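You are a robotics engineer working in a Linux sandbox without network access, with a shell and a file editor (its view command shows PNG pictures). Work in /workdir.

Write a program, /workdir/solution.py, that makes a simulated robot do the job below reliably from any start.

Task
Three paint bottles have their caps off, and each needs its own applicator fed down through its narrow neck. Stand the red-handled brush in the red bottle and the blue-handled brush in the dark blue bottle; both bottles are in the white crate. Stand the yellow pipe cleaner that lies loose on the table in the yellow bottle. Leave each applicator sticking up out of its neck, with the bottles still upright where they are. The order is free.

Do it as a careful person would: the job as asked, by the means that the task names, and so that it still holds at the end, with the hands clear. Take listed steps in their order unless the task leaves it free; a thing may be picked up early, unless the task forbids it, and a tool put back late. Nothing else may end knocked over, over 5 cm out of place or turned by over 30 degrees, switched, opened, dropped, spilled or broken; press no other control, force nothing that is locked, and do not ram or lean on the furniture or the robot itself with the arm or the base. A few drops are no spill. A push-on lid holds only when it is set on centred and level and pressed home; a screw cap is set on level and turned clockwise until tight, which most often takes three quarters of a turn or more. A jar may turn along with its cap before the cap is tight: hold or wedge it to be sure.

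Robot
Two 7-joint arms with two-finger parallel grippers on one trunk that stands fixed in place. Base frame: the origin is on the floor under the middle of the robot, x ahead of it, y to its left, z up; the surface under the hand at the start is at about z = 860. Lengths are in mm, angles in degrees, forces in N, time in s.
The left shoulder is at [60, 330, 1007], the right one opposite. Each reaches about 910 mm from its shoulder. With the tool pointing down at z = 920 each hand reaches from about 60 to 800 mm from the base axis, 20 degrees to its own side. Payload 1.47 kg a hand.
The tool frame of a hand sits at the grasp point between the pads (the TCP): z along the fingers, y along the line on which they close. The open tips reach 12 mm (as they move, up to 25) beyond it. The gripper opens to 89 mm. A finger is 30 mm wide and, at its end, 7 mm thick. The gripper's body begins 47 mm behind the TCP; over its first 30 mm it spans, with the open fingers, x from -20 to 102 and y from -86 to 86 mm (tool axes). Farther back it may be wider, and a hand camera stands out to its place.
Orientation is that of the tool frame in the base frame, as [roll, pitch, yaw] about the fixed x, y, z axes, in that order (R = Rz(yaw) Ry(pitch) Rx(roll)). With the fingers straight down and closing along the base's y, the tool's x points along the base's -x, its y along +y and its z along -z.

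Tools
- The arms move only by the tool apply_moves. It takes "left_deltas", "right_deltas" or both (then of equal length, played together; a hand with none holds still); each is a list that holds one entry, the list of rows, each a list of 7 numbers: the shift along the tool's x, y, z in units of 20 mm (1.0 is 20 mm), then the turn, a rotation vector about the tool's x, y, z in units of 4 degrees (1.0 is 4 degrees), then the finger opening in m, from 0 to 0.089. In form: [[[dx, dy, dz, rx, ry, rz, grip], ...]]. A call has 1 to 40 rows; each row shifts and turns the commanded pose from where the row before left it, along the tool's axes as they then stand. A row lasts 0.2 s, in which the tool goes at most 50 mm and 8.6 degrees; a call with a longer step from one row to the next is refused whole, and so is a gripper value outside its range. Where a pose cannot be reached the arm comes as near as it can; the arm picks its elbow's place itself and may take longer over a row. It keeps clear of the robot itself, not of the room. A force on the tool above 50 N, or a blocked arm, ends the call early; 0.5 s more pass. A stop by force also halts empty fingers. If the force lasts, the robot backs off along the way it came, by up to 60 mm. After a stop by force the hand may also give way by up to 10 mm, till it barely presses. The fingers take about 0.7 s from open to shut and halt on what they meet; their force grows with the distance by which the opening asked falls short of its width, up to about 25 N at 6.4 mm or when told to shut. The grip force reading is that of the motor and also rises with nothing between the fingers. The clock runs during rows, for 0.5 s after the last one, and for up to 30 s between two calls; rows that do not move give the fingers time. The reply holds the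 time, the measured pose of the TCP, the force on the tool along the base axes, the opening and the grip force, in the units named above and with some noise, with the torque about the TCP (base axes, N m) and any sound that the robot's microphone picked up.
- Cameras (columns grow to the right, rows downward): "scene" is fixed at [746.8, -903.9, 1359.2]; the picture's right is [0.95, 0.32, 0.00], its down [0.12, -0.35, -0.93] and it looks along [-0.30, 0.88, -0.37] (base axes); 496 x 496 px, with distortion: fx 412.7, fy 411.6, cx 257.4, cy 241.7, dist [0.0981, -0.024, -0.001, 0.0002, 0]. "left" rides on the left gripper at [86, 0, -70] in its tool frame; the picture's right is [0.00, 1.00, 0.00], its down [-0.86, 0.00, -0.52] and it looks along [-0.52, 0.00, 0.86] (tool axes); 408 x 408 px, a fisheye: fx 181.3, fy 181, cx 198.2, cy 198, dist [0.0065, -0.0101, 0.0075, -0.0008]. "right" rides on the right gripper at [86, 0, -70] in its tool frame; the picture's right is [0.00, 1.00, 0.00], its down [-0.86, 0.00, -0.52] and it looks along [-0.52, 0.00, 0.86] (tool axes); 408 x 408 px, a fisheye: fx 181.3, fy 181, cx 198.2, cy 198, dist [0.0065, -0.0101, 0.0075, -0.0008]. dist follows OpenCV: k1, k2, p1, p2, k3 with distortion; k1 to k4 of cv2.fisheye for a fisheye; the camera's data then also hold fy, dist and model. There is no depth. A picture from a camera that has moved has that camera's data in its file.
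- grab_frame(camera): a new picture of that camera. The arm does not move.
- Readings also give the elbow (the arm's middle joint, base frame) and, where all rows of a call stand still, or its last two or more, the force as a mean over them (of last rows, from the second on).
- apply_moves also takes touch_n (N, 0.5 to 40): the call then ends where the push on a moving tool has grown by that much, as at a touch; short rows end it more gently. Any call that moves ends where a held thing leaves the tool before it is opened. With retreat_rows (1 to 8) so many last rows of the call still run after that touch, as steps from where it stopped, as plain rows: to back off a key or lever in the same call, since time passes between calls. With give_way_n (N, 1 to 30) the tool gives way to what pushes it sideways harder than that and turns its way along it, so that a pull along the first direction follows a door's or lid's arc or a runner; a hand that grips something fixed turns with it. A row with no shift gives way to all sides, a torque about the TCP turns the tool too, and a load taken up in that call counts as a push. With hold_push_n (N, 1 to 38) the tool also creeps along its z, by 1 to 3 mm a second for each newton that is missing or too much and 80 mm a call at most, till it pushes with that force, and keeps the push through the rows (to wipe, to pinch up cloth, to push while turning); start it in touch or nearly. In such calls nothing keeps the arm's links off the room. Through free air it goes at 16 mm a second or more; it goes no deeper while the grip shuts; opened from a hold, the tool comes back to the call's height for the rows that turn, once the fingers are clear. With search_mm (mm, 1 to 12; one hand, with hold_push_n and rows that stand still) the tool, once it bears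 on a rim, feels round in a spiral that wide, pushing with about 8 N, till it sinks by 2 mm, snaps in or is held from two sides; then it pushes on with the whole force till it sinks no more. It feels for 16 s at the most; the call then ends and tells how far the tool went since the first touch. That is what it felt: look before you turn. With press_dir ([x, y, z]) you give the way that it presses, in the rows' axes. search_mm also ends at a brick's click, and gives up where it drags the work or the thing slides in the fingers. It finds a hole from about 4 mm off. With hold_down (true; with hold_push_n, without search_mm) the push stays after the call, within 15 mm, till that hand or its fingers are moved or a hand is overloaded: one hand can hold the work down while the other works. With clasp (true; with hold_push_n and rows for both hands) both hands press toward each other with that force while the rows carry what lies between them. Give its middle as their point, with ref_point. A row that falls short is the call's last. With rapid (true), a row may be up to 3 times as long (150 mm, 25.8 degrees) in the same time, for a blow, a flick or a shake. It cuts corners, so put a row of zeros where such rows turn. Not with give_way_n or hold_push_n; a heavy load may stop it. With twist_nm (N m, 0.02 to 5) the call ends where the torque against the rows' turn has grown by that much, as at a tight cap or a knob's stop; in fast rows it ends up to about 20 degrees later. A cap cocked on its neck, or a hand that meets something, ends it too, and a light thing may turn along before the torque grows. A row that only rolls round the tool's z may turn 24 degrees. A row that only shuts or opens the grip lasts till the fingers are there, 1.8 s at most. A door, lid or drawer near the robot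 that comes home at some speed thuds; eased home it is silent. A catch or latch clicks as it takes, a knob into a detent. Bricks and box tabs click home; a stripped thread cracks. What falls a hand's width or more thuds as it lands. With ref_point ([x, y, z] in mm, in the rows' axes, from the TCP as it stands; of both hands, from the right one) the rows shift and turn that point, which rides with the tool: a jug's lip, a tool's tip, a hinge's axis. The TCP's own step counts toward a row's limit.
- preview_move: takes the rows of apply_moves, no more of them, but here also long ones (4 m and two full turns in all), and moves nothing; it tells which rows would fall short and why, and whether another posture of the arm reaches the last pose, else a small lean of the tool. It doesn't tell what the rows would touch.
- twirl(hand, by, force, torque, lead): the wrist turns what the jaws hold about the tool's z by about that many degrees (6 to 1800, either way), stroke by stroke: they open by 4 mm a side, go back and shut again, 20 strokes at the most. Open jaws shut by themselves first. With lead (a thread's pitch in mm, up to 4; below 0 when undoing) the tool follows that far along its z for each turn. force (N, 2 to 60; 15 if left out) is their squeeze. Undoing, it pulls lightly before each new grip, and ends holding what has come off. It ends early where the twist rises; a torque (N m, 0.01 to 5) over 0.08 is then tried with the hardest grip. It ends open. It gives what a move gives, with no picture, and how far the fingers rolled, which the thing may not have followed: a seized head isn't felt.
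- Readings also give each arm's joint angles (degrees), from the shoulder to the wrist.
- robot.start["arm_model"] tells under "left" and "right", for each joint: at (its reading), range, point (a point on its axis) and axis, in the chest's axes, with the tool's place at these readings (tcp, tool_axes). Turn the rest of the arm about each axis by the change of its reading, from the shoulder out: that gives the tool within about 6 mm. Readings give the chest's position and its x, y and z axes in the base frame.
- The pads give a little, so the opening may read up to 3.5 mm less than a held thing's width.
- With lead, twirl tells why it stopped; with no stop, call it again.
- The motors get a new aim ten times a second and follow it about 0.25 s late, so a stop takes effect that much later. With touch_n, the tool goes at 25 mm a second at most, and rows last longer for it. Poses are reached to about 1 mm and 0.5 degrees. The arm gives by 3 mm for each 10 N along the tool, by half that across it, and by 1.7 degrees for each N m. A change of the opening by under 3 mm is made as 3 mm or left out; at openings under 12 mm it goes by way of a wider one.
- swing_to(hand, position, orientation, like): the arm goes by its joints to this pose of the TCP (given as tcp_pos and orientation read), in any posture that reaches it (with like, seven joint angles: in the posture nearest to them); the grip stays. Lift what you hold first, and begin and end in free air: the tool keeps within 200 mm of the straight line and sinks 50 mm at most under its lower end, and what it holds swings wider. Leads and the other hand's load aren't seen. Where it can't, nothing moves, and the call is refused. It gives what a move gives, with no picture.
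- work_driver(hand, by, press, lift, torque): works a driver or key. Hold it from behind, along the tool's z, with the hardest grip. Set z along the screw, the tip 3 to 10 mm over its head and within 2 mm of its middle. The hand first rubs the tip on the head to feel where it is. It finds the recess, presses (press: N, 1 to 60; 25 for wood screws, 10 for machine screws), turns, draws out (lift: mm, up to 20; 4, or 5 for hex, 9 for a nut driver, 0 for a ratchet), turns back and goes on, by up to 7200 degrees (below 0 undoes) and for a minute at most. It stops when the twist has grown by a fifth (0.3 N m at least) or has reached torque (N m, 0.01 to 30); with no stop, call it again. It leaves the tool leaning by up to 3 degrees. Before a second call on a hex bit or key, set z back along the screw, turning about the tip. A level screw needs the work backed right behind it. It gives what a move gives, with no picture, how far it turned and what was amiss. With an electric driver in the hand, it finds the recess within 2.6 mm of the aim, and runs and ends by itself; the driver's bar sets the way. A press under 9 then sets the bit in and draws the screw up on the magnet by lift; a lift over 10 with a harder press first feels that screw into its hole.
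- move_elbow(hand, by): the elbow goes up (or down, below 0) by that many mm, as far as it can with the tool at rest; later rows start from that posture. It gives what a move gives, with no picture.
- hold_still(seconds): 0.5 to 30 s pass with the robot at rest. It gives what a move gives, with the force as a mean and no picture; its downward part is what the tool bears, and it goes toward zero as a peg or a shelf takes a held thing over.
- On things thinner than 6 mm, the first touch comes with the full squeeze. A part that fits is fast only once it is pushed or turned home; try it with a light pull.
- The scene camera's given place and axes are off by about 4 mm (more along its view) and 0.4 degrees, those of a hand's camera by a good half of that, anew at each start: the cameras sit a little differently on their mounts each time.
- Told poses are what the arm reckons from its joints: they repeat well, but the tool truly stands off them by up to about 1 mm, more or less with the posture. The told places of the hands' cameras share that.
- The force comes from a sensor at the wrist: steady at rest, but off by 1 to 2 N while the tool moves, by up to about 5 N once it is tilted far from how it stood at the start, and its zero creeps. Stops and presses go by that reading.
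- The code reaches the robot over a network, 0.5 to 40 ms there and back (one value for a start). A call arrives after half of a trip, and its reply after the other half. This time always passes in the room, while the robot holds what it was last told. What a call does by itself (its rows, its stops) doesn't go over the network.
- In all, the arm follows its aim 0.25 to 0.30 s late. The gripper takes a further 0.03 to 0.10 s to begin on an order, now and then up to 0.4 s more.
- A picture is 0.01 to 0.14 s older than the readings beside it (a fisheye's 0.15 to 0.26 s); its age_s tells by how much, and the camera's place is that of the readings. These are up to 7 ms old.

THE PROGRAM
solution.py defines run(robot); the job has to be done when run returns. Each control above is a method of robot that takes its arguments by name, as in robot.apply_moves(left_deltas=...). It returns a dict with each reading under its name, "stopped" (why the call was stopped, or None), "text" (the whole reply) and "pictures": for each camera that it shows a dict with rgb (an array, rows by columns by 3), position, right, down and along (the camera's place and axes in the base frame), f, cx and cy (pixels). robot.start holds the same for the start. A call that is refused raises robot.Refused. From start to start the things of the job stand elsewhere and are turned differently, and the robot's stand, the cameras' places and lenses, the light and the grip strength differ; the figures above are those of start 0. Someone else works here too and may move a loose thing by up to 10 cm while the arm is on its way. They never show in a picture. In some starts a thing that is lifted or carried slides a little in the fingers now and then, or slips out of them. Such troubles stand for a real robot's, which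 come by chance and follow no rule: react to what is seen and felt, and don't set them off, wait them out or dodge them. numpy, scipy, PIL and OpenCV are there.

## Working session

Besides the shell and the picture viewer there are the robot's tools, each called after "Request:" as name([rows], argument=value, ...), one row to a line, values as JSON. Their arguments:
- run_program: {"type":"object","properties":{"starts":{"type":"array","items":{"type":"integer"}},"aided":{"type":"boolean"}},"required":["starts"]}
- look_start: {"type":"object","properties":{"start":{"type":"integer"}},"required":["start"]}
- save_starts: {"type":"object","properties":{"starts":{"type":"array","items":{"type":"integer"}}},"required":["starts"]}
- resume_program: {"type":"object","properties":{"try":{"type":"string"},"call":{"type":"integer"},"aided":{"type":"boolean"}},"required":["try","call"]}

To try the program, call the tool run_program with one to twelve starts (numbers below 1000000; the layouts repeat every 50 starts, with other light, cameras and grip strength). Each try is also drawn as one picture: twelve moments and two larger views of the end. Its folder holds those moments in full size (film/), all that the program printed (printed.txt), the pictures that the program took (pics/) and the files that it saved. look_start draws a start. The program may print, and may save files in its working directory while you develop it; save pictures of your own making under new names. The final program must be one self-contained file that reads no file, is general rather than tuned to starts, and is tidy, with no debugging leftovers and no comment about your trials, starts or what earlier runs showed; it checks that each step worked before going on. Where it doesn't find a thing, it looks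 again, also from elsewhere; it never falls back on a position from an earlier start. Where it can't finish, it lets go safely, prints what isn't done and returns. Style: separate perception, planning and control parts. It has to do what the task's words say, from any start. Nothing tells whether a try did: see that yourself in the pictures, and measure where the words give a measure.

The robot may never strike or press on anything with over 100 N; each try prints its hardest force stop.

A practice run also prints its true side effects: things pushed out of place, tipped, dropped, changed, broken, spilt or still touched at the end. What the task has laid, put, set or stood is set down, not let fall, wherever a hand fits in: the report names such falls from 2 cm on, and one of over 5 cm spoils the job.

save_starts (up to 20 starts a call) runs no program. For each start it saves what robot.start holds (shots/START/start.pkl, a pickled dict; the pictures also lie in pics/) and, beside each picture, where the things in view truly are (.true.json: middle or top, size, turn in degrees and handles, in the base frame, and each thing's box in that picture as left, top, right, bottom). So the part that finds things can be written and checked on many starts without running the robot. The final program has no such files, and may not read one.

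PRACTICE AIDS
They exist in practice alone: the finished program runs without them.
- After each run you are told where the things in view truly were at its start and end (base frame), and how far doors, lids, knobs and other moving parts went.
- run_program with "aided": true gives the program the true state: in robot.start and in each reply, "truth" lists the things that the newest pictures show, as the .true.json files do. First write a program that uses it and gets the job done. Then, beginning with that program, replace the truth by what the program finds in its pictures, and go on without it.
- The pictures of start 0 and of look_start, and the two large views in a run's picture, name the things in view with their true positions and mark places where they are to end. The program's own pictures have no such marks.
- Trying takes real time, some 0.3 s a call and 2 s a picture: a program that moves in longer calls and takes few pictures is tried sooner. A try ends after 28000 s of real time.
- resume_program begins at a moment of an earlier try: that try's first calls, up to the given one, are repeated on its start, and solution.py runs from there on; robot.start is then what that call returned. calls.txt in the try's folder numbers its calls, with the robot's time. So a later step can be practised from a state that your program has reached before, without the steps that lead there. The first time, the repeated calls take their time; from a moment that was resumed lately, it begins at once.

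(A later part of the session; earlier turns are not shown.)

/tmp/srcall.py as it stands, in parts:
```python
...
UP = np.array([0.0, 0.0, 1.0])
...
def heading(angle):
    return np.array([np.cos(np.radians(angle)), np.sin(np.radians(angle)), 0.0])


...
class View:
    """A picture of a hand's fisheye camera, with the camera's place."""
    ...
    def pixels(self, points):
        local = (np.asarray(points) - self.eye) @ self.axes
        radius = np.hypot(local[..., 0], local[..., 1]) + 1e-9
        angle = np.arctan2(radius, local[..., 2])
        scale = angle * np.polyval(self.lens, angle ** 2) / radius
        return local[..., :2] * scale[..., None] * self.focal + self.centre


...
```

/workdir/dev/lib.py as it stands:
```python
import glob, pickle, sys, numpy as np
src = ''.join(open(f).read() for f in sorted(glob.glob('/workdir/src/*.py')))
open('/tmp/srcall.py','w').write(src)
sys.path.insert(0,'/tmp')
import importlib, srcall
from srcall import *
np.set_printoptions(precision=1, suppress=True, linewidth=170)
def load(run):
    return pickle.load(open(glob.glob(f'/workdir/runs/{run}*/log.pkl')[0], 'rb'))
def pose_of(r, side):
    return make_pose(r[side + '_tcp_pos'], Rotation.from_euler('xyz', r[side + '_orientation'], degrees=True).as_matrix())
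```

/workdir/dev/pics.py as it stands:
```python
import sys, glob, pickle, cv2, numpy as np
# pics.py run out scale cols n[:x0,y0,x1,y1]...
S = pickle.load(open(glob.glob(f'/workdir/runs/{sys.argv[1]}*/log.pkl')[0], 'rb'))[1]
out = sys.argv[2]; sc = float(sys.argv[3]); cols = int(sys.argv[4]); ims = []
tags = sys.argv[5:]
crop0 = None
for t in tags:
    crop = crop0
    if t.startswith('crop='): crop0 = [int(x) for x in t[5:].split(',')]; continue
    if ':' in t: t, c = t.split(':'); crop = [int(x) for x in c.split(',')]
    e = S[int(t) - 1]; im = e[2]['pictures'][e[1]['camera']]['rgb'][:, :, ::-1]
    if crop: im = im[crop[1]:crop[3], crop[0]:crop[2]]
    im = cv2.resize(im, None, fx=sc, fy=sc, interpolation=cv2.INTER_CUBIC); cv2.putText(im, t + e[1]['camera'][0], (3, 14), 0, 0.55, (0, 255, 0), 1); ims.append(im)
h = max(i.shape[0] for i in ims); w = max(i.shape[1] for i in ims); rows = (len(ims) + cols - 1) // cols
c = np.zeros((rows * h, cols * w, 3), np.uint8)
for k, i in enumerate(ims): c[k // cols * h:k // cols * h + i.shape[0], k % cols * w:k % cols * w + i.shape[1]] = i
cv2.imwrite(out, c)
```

View /workdir/v/a.png

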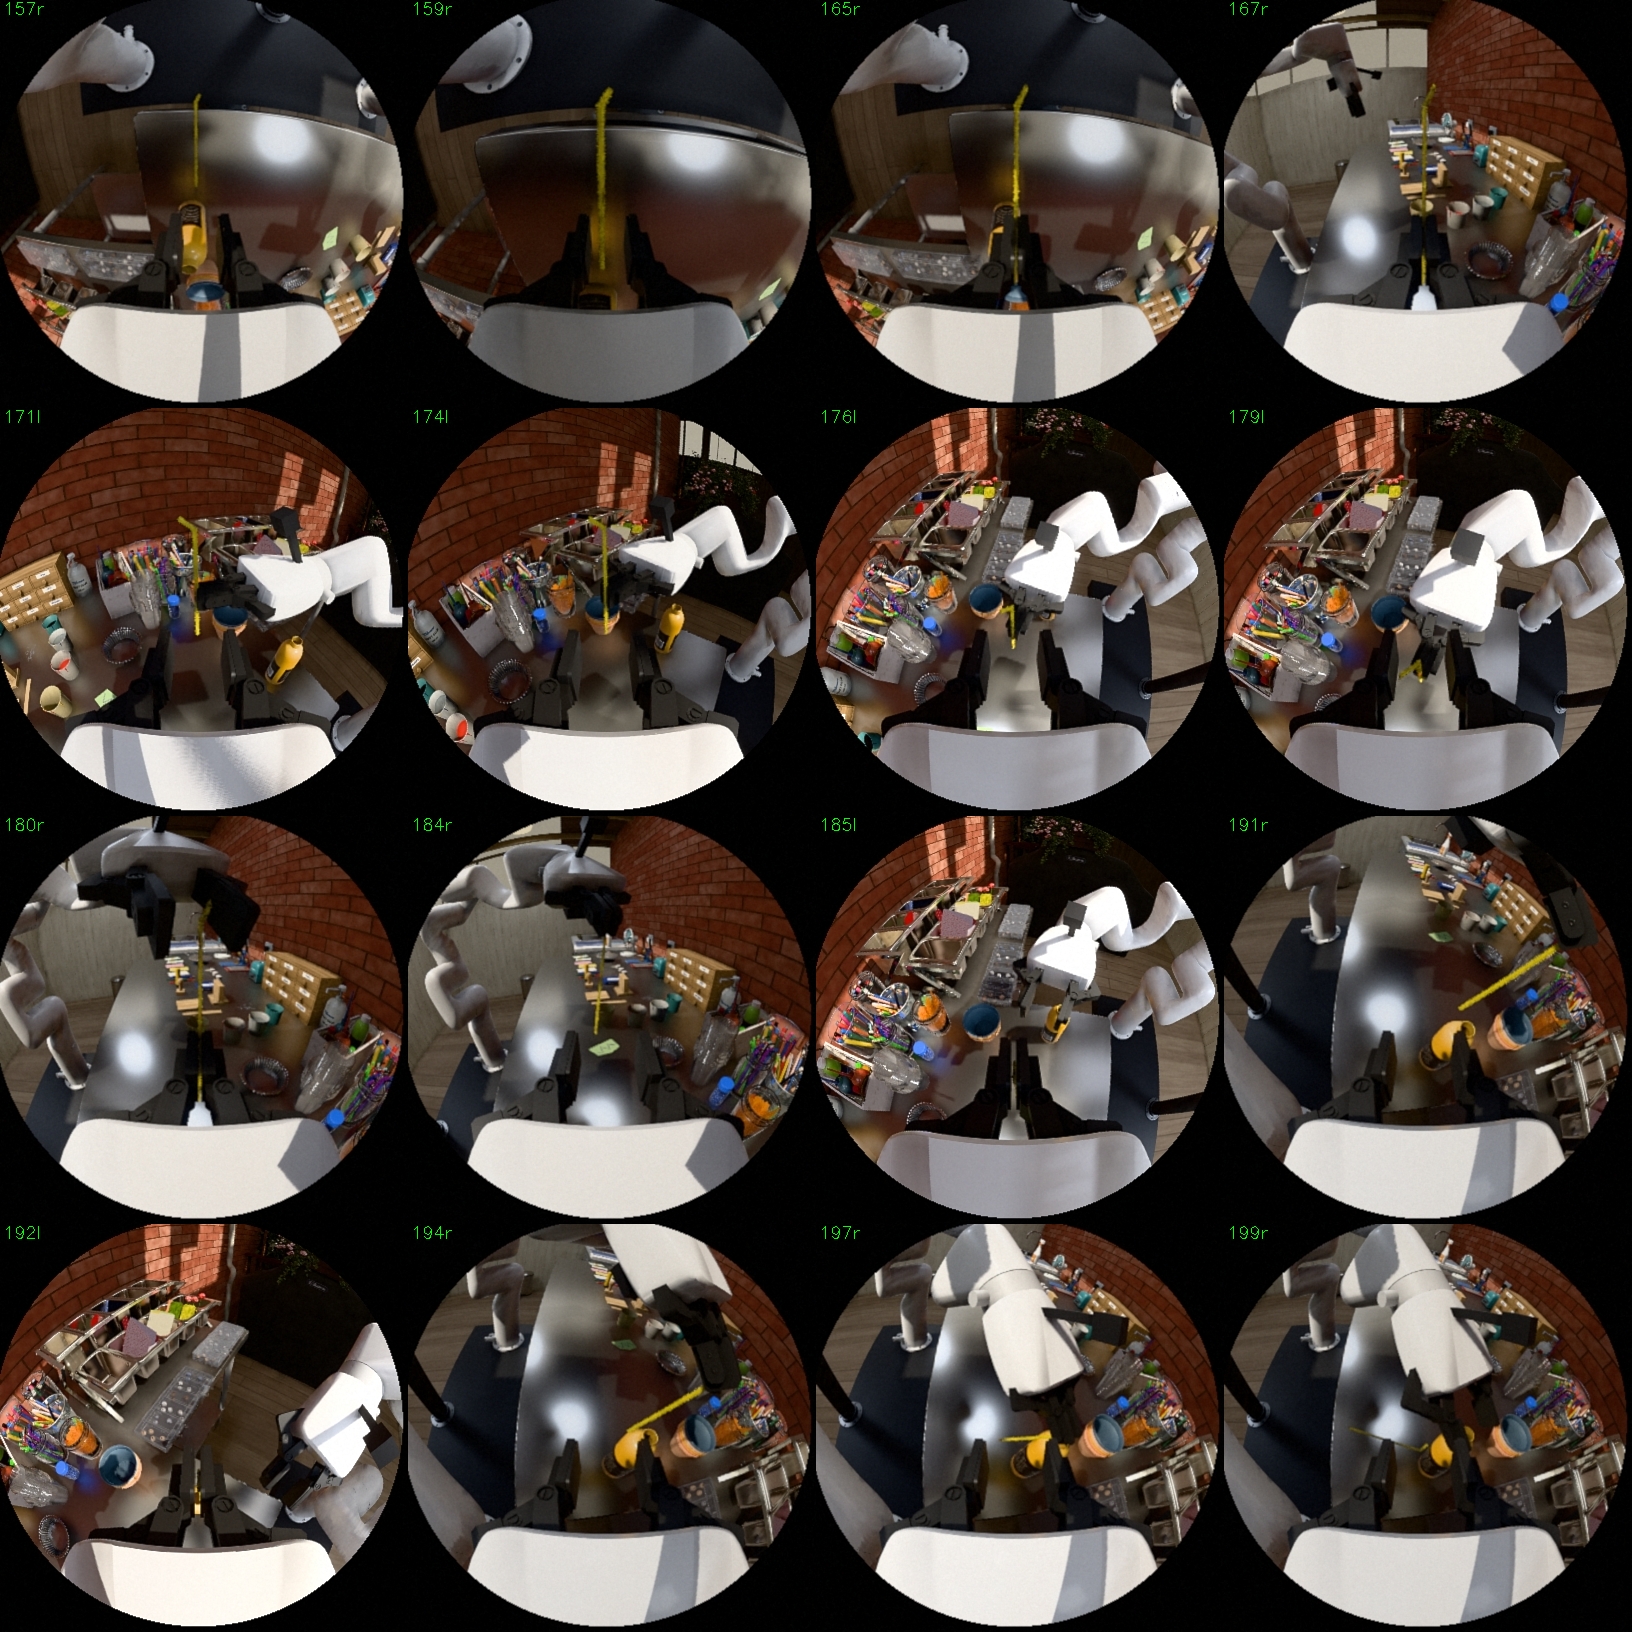

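```bash
cd /workdir; python3 dev/pics.py 007 v/a.png 2.6 4 crop=130,100,280,250 21 23 25 19 87 89 91 16 148 150 152 12;  python3 dev/pics.py 007 v/b.png 1 4 32 43 48 51 53 56 60 73 76 79 83 84 134 137 144 145
```

```text
(no output)
```

View /workdir/v/a.png

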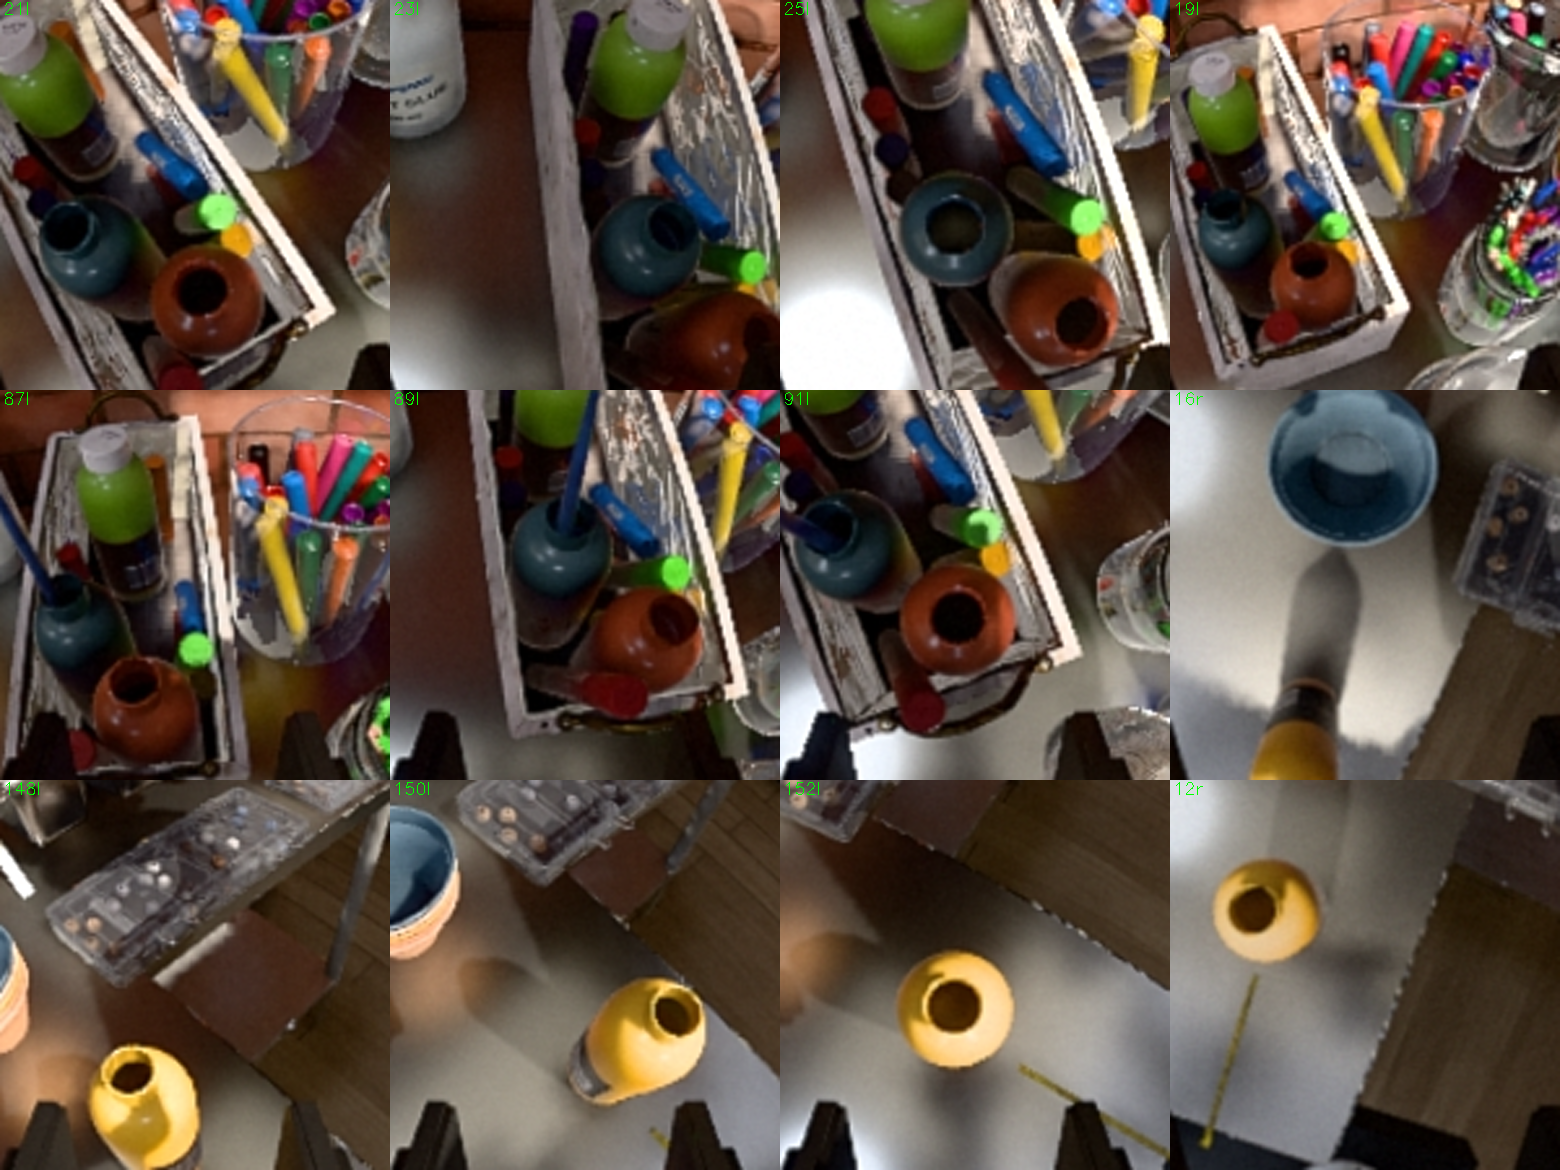

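View /workdir/v/b.png

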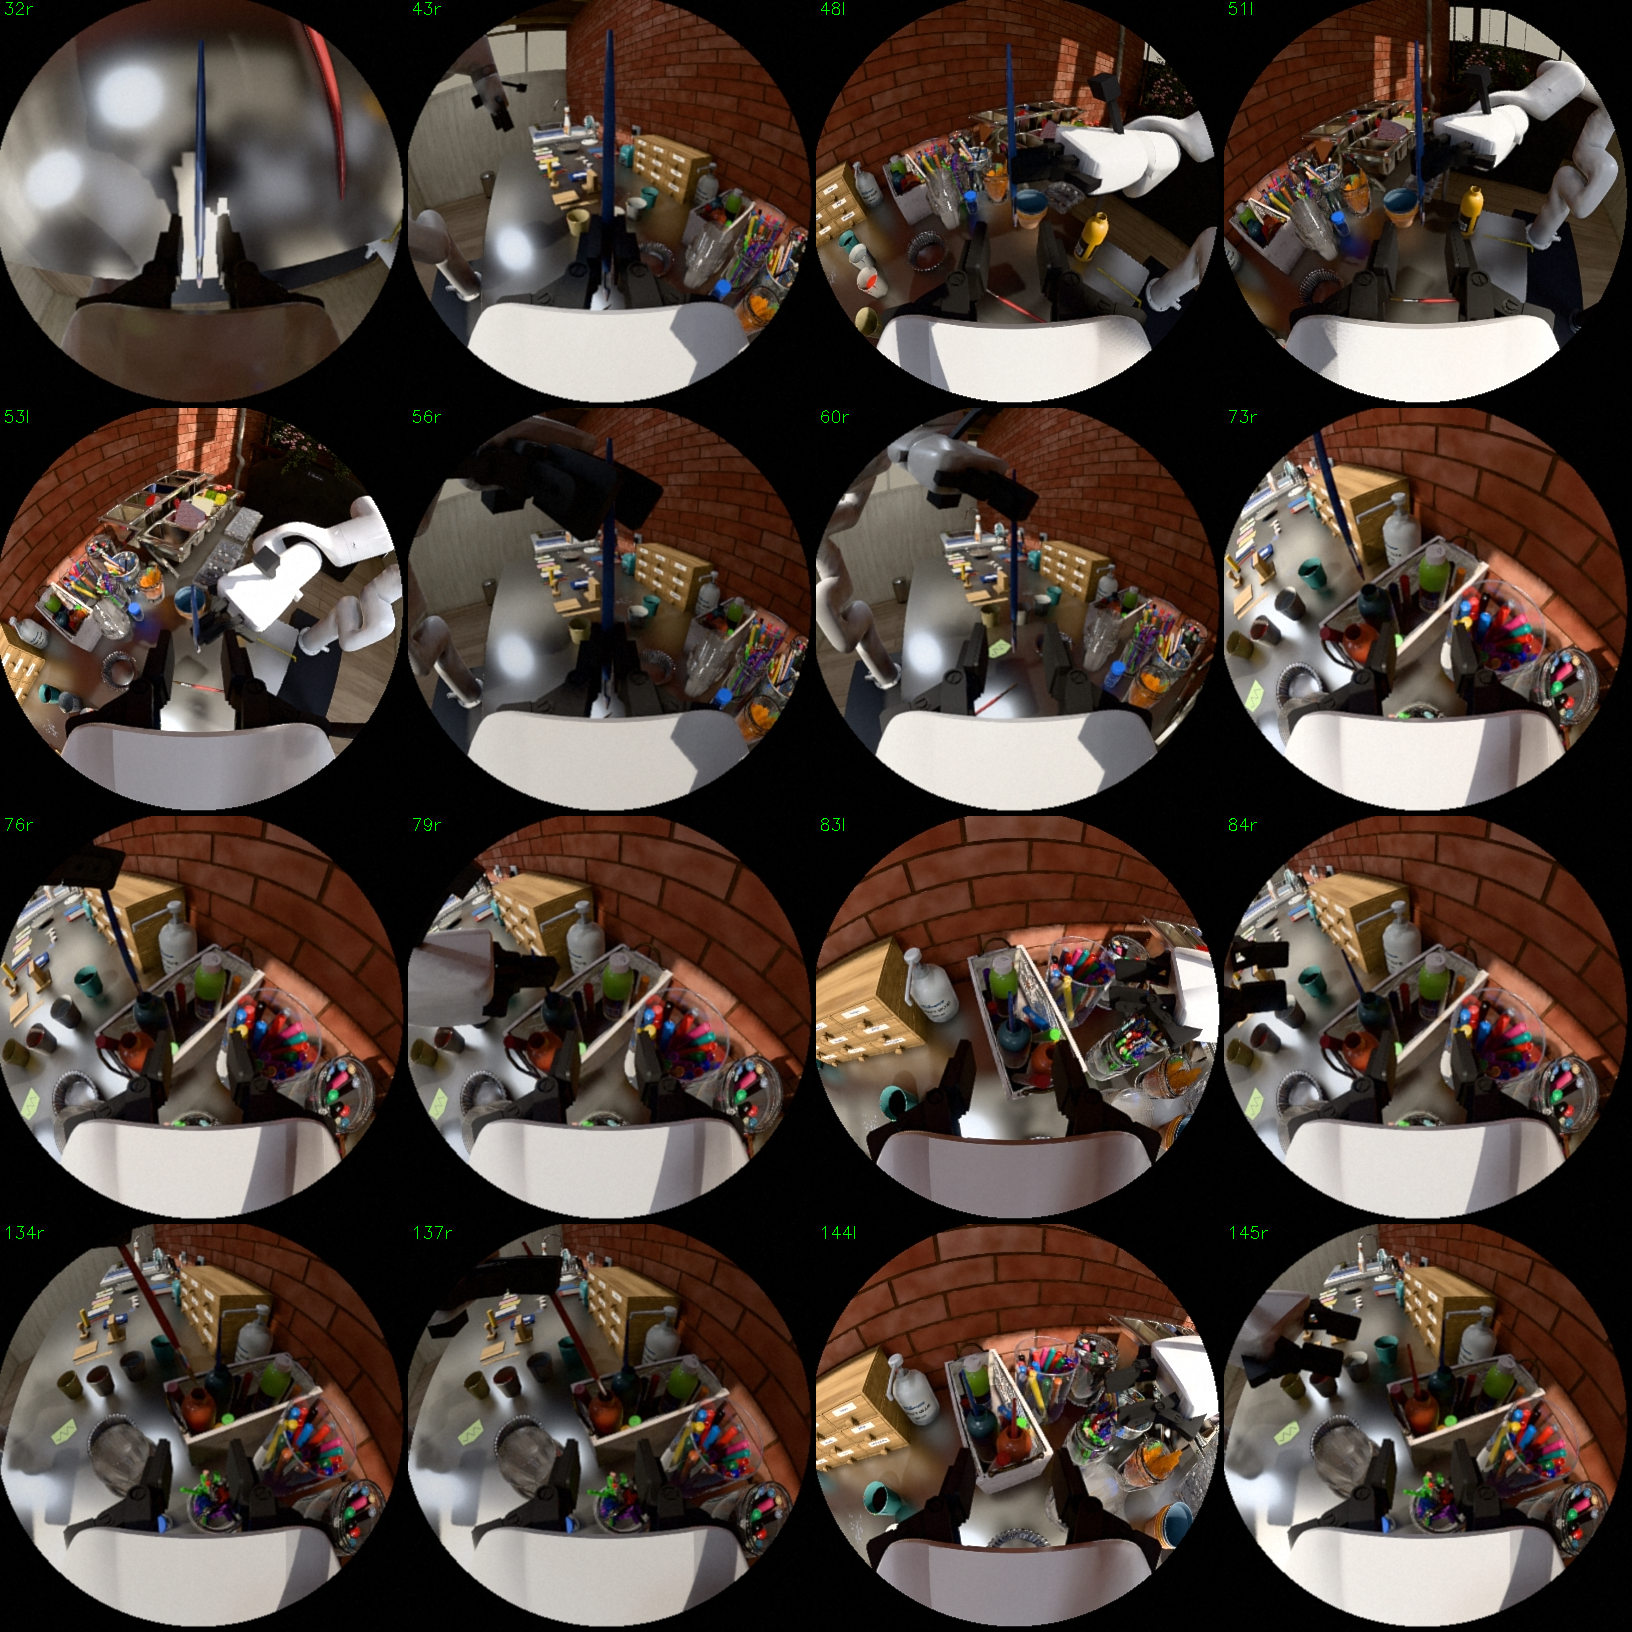

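```bash
cd /workdir; python3 - <<'EOF'
import sys, json; sys.path.insert(0,'/workdir/dev')
from lib import *
start, log = load('007')
seen={}
for e in log:
    if isinstance(e[2],dict):
        for t in e[2].get('truth',[]):
            if 'foot_top_z' in t and t['name']!='art brush': seen[(t['name'],round(t['centre'][0]/10),round(t['centre'][1]/10))]=t
for k,t in sorted(seen.items(), key=lambda kv:-kv[1]['foot_top_z'][1])[:45]: print(t['name'],t['centre'],t['size'],t['foot_top_z'])
print()
for k,t in sorted(seen.items(), key=lambda kv:kv[1]['centre'][0]):
    if t['centre'][0]<700: print(t['name'],t['centre'],t['size'],t['foot_top_z'])
EOF
python3 dev/pics.py 007 v/a.png 3 3 32:150,20,260,320 97:150,20,260,320 159:150,60,260,320 48:140,30,260,260 110:140,30,260,260 171:140,90,260,260
```

```text
pipe cleaner [438.0, 6.0, 1143.0] [10.0, 24.0, 167.0] [1059.0, 1227.0]
pipe cleaner [425.0, 17.0, 1142.0] [10.0, 24.0, 167.0] [1058.0, 1227.0]
pipe cleaner [351.0, -168.0, 1063.0] [10.0, 24.0, 167.0] [978.0, 1147.0]
pipe cleaner [225.0, -164.0, 1055.0] [10.0, 24.0, 167.0] [1042.0, 1068.0]
dotted card [733.0, -450.0, 973.0] [119.0, 1.0, 170.0] [903.0, 1043.0]
spotted card [791.0, -451.0, 973.0] [64.0, 1.0, 170.0] [903.0, 1043.0]
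pipe cleaner [338.0, -157.0, 963.0] [10.0, 24.0, 167.0] [884.0, 1043.0]
lilac card [726.0, -452.0, 973.0] [116.0, 1.0, 169.0] [903.0, 1042.0]
pipe cleaner [768.0, -56.0, 947.0] [11.0, 24.0, 163.0] [865.0, 1030.0]
pipe cleaner [790.0, -41.0, 946.0] [7.0, 22.0, 160.0] [865.0, 1026.0]
pipe cleaner [783.0, -59.0, 946.0] [14.0, 23.0, 160.0] [866.0, 1026.0]
cream card [736.0, -554.0, 963.0] [104.0, 1.0, 146.0] [903.0, 1023.0]
pipe cleaner [763.0, -55.0, 943.0] [17.0, 7.0, 155.0] [864.0, 1021.0]
pipe cleaner [775.0, -67.0, 943.0] [8.0, 17.0, 155.0] [866.0, 1021.0]
pipe cleaner [782.0, -39.0, 943.0] [9.0, 10.0, 156.0] [865.0, 1021.0]
pipe cleaner [777.0, -50.0, 943.0] [10.0, 22.0, 153.0] [865.0, 1020.0]
long paint stick cap [773.0, 112.0, 999.0] [18.0, 18.0, 30.0] [982.0, 1017.0]
paint bottle cap [962.0, 114.0, 1009.0] [31.0, 31.0, 17.0] [1001.0, 1017.0]
pipe cleaner [775.0, -29.0, 941.0] [11.0, 8.0, 153.0] [865.0, 1017.0]
small plastic cup [690.0, 26.0, 972.0] [67.0, 67.0, 88.0] [928.0, 1016.0]
dark red card [673.0, -443.0, 959.0] [30.0, 1.0, 136.0] [903.0, 1016.0]
pipe cleaner [798.0, -44.0, 941.0] [5.0, 20.0, 150.0] [866.0, 1016.0]
pipe cleaner [767.0, -42.0, 940.0] [13.0, 7.0, 153.0] [865.0, 1016.0]
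pipe cleaner [757.0, -47.0, 940.0] [7.0, 18.0, 147.0] [866.0, 1014.0]
paint bottle [800.0, 87.0, 940.0] [52.0, 52.0, 146.0] [867.0, 1013.0]
paint bottle [848.0, 124.0, 940.0] [52.0, 52.0, 146.0] [867.0, 1013.0]
pipe cleaner [747.0, -33.0, 939.0] [27.0, 6.0, 147.0] [865.0, 1013.0]
paint bottle [368.0, -185.0, 934.0] [52.0, 52.0, 146.0] [860.0, 1009.0]
long paint stick [788.0, 122.0, 937.0] [17.0, 17.0, 141.0] [866.0, 1008.0]
craft feather [675.0, -159.0, 937.0] [22.0, 3.0, 145.0] [866.0, 1008.0]
paint bottle [363.0, -183.0, 933.0] [52.0, 52.0, 146.0] [860.0, 1006.0]
shallow patterned card pan [729.0, -431.0, 950.0] [175.0, 107.0, 100.0] [900.0, 1000.0]
shallow card and foam pan [729.0, -539.0, 950.0] [175.0, 107.0, 100.0] [900.0, 1000.0]
speckled card offcut [672.0, -434.0, 950.0] [29.0, 1.0, 114.0] [903.0, 998.0]
marker cap [938.0, 25.0, 977.0] [14.0, 14.0, 37.0] [957.0, 998.0]
marker cap [893.0, -6.0, 977.0] [14.0, 14.0, 37.0] [956.0, 997.0]
marker cap [951.0, 20.0, 977.0] [14.0, 14.0, 37.0] [956.0, 997.0]
marker cap [888.0, -26.0, 977.0] [14.0, 14.0, 37.0] [957.0, 997.0]
marker cap [902.0, -21.0, 976.0] [14.0, 14.0, 37.0] [956.0, 997.0]
marker cap [894.0, -48.0, 977.0] [14.0, 14.0, 37.0] [957.0, 997.0]
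craft feather [667.0, -160.0, 931.0] [23.0, 3.0, 132.0] [866.0, 996.0]
low pan rack [729.0, -540.0, 928.0] [206.0, 572.0, 136.0] [860.0, 996.0]
marker cap [922.0, 10.0, 976.0] [14.0, 14.0, 37.0] [956.0, 996.0]
marker cap [905.0, 13.0, 975.0] [14.0, 14.0, 37.0] [954.0, 995.0]
paint stick cap [843.0, 63.0, 953.0] [20.0, 20.0, 30.0] [934.0, 971.0]

pipe cleaner [225.0, -164.0, 1055.0] [10.0, 24.0, 167.0] [1042.0, 1068.0]
pipe cleaner [226.0, -172.0, 855.0] [10.0, 24.0, 167.0] [842.0, 867.0]
pipe cleaner [226.0, -165.0, 856.0] [10.0, 24.0, 167.0] [843.0, 870.0]
pipe cleaner [286.0, -119.0, 863.0] [10.0, 24.0, 167.0] [855.0, 870.0]
pipe cleaner [338.0, -157.0, 963.0] [10.0, 24.0, 167.0] [884.0, 1043.0]
pipe cleaner [351.0, -168.0, 1063.0] [10.0, 24.0, 167.0] [978.0, 1147.0]
paint bottle [363.0, -183.0, 933.0] [52.0, 52.0, 146.0] [860.0, 1006.0]
paint bottle [368.0, -185.0, 934.0] [52.0, 52.0, 146.0] [860.0, 1009.0]
pipe cleaner [425.0, 17.0, 1142.0] [10.0, 24.0, 167.0] [1058.0, 1227.0]
pipe cleaner [438.0, 6.0, 1143.0] [10.0, 24.0, 167.0] [1059.0, 1227.0]
scribbled scrap [474.0, 209.0, 860.0] [83.0, 52.0, 1.0] [860.0, 861.0]
rubber stamp [490.0, 680.0, 899.0] [40.0, 40.0, 78.0] [860.0, 938.0]
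glue stick cap [490.0, 780.0, 943.0] [26.0, 26.0, 29.0] [928.0, 957.0]
mixing pot [500.0, 345.0, 890.0] [68.0, 66.0, 60.0] [860.0, 920.0]
wooden bead [506.0, -305.0, 869.0] [14.0, 14.0, 11.0] [864.0, 875.0]
wooden bead [508.0, -393.0, 869.0] [14.0, 14.0, 11.0] [864.0, 875.0]
wooden bead [510.0, -349.0, 869.0] [14.0, 14.0, 11.0] [864.0, 875.0]
wooden plaque [510.0, 560.0, 864.0] [100.0, 80.0, 8.0] [860.0, 868.0]
wooden bead [510.0, -482.0, 869.0] [14.0, 14.0, 11.0] [864.0, 875.0]
wooden bead [512.0, -437.0, 869.0] [14.0, 14.0, 11.0] [864.0, 875.0]
wooden bead [523.0, -275.0, 869.0] [14.0, 14.0, 11.0] [864.0, 875.0]
wooden bead [525.0, -365.0, 869.0] [14.0, 14.0, 11.0] [864.0, 875.0]
wooden bead [536.0, -328.0, 869.0] [14.0, 14.0, 11.0] [864.0, 875.0]
wooden bead [539.0, -416.0, 869.0] [14.0, 14.0, 11.0] [864.0, 875.0]
wooden bead [541.0, -503.0, 869.0] [14.0, 14.0, 11.0] [864.0, 875.0]
paint bowl [543.0, -153.0, 888.0] [90.0, 90.0, 56.0] [860.0, 916.0]
clear bead box [544.0, -381.0, 875.0] [103.0, 265.0, 30.0] [860.0, 890.0]
wooden bead [545.0, -262.0, 869.0] [14.0, 14.0, 11.0] [864.0, 875.0]
wooden bead [548.0, -447.0, 869.0] [14.0, 14.0, 11.0] [864.0, 875.0]
wooden stirrer [550.0, 490.0, 861.0] [150.0, 18.0, 2.0] [860.0, 862.0]
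wooden bead [561.0, -276.0, 869.0] [14.0, 14.0, 11.0] [864.0, 875.0]
wooden bead [568.0, -304.0, 869.0] [14.0, 14.0, 11.0] [864.0, 875.0]
wooden bead [577.0, -262.0, 869.0] [14.0, 14.0, 11.0] [864.0, 875.0]
wooden bead [577.0, -323.0, 869.0] [14.0, 14.0, 11.0] [864.0, 875.0]
paint pot [605.0, 312.0, 890.0] [68.0, 66.0, 60.0] [860.0, 920.0]
foil dish [624.0, 137.0, 872.0] [124.0, 120.0, 24.0] [860.0, 884.0]
craft feather [667.0, -160.0, 931.0] [23.0, 3.0, 132.0] [866.0, 996.0]
speckled card offcut [672.0, -434.0, 950.0] [29.0, 1.0, 114.0] [903.0, 998.0]
dark red card [673.0, -443.0, 959.0] [30.0, 1.0, 136.0] [903.0, 1016.0]
craft feather [675.0, -159.0, 937.0] [22.0, 3.0, 145.0] [866.0, 1008.0]
wide plastic cup [687.0, 30.0, 913.0] [88.0, 88.0, 90.0] [868.0, 958.0]
glitter jar cap [687.0, -49.0, 923.0] [35.0, 35.0, 14.0] [916.0, 930.0]
small plastic cup [690.0, 26.0, 972.0] [67.0, 67.0, 88.0] [928.0, 1016.0]
```

View /workdir/v/a.png

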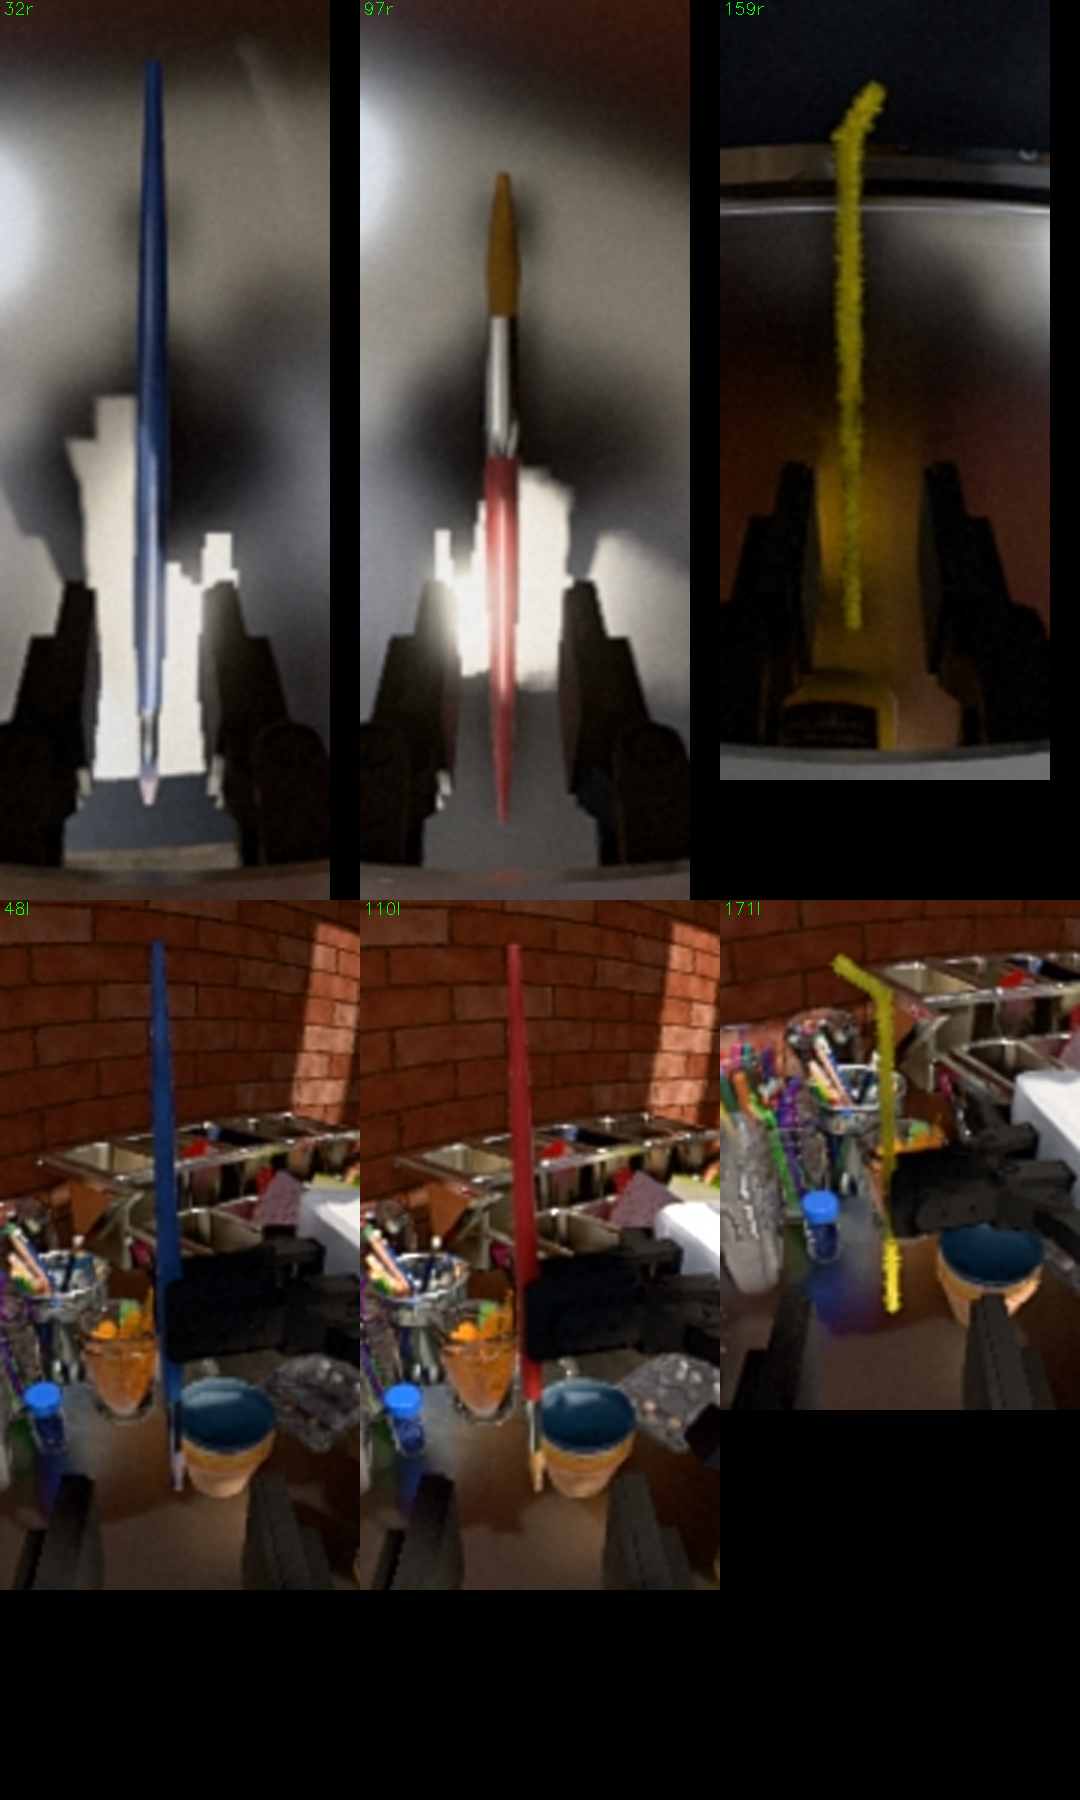

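```bash
cd /workdir; cat >> dev/lib.py <<'EOF'
def view_of(log, n, err=np.zeros(3)):
    e = log[n - 1]; side = e[1]['camera']
    r = [x[2] for x in log[:n] if isinstance(x[2], dict) and side + '_tcp_pos' in x[2]][-1]
    return View(e[2]['pictures'][side], pose_of(r, side), r[side + '_opening'], err)
def save(name, ims, cols=None, sc=1):
    ims = [np.asarray(i) for i in ims]
    ims = [np.dstack([i] * 3) if i.ndim == 2 else i for i in ims]
    ims = [cv2.resize(np.clip(i, 0, 255).astype(np.uint8), None, fx=sc, fy=sc, interpolation=cv2.INTER_LINEAR) for i in ims]
    cols = cols or len(ims); h = max(i.shape[0] for i in ims) + 2; w = max(i.shape[1] for i in ims) + 2; rows = (len(ims) + cols - 1) // cols
    c = np.zeros((rows * h, cols * w, 3), np.uint8)
    for k, i in enumerate(ims): c[k // cols * h:k // cols * h + i.shape[0], k % cols * w:k % cols * w + i.shape[1]] = i
    cv2.imwrite('/workdir/v/' + name + '.png', c[:, :, ::-1])
EOF
cat > /tmp/t.py <<'EOF'
import sys; sys.path.insert(0,'/workdir/dev')
from lib import *
start, log = load('007')
print(log[31][2].keys())
ims=[]
for n,c,yaw,z in ((32,(276,136),173,864),(30,(276,136),173,864),(97,(369,37),18,864),(95,(369,37),18,864),(159,(226+83.5-112.5,-172),0,863),(157,(226+83.5-112.5,-172),0,863)):
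    v=view_of(log,n); ax=-heading(yaw); tip=np.array([*c,z])-112.5*ax
    s=np.arange(-10,240,1/6); t=np.arange(-12,12,1/6)
    P=tip+s[None,:,None]*ax+t[:,None,None]*np.cross(UP,ax)
    px=v.pixels(P).astype(np.float32); im=cv2.remap(v.rgb,px[...,0],px[...,1],cv2.INTER_CUBIC)
    for k in range(0,240,10): im[:6 if k%50 else 14,(k+10)*6]=(0,255,0)
    for k in range(-10,11,5): im[(k+12)*6,:8]=(0,255,0)
    ims.append(im)
save('a',ims,1)
EOF
python3 /tmp/t.py
```

```text
dict_keys(['stopped', 'text', 'taken', 'truth', 'pictures'])
```

View /workdir/v/a.png

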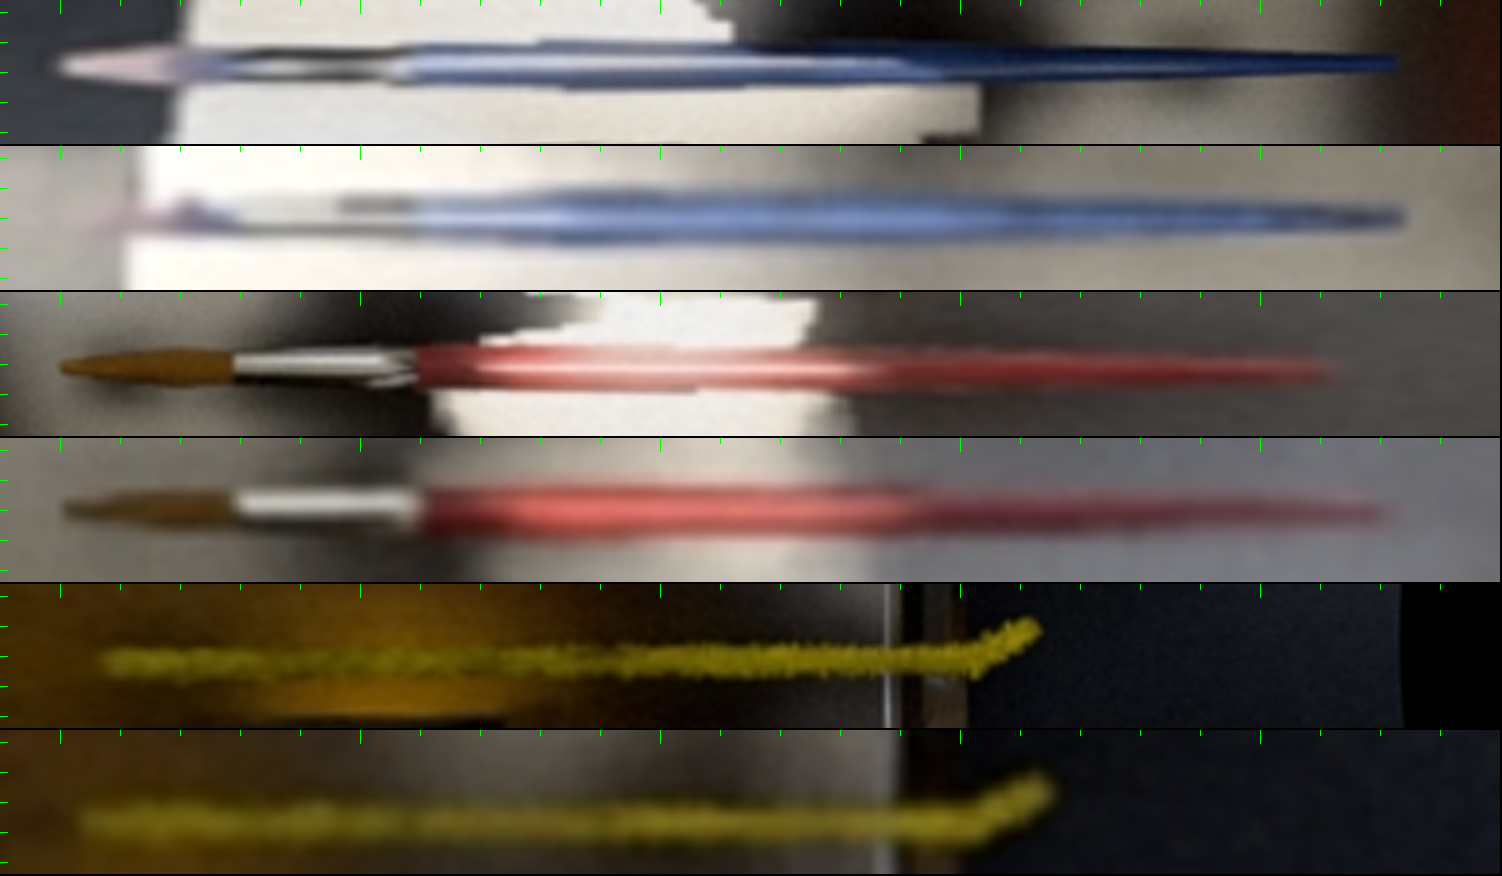

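```bash
cd /workdir; cat dev/mounts.py; cat > /tmp/t.py <<'EOF'
import sys; sys.path.insert(0,'/workdir/dev')
from lib import *
S=[pickle.load(open(f'shots/{i}/start.pkl','rb')) for i in range(40)]
print({k:v for k,v in S[0]['pictures']['left'].items() if k!='rgb'})
for k in ('f','fy','cx','cy'): print(k, np.array([[s['pictures'][h][k] for h in ('left','right')] for s in S]).std(0), S[0]['pictures']['left'][k])
print(np.array([s['pictures']['left']['dist'] for s in S]).std(0))
start, log = load('007')
ims=[]
for ns in ((2,6,10,14),(4,8,12,16)):
    ims.append(np.mean([view_of(log,n).rgb for n in ns],0)[205:375,40:360])
ims=[255*(i/255)**0.6 for i in ims]
save('a',ims,1,4.5)
EOF
python3 /tmp/t.py
```

```text
import sys; sys.path.insert(0,'dev')
from base import *
ims=[]
for s in range(40):
    d=pickle.load(open(f'shots/{s}/start.pkl','rb'))
    for h in ('left','right'):
        p=d['pictures'][h]; R=Rot.from_euler('xyz',d[h+'_orientation'],degrees=True).as_matrix()
        if s<6: print(s,h,np.round(R.T@(p['position']-d[h+'_tcp_pos']),1),np.round(R.T@p['along'],3),p['rgb'].shape,p['f'],p['fy'],p['cx'],p['cy'],p['dist'],d[h+'_opening'])
        ims.append(p['rgb'])
print(set(i.shape for i in ims))
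m=np.mean([i for i in ims if i.shape==ims[0].shape],0)
cv2.imwrite('v/a.png',cv2.resize((255*(m/255)**0.6).astype(np.uint8)[180:360,:,::-1],None,fx=4,fy=4,interpolation=cv2.INTER_CUBIC))
# pole and base columns
S={s[0]:s for s in pickle.load(open('runs/003_start2/shots.pkl','rb'))}
def ray(pic,u,v):
    x=(u-pic['cx'])/pic['f'];y=(v-pic['cy'])/pic['fy'];t=np.hypot(x,y)
    return np.sin(t)*(x*pic['right']+y*pic['down'])/t+np.cos(t)*pic['along']
def tri(obs):
    A=0;b=0
    for pic,u,v in obs:
        r=ray(pic,u,v);M=np.eye(3)-np.outer(r,r);A=A+M;b=b+M@pic['position']
    return np.linalg.solve(A,b)
k=1959/1932/1.6
print('pole foot',tri([(S['pc1'][2],507*k,362*k),(S['pc2'][2],(1162-644)*k,372*k),(S['pc3'][2],(1497-1288)*k,393*k)]))
{'position': array([ 296.6,   79.9, 1227.5]), 'right': array([0., 1., 0.]), 'down': array([ 0.9, -0. ,  0.5]), 'along': array([ 0.5, -0. , -0.9]), 'f': 181.3, 'cx': 198.2, 'cy': 198.0, 'fy': 181.0, 'dist': array([ 0., -0.,  0., -0.]), 'model': 'fisheye', 'age_s': 0.229}
f [0. 0.] 181.3
fy [0. 0.] 181.0
cx [0. 0.] 198.2
cy [0. 0.] 198.0
[0. 0. 0. 0.]
```

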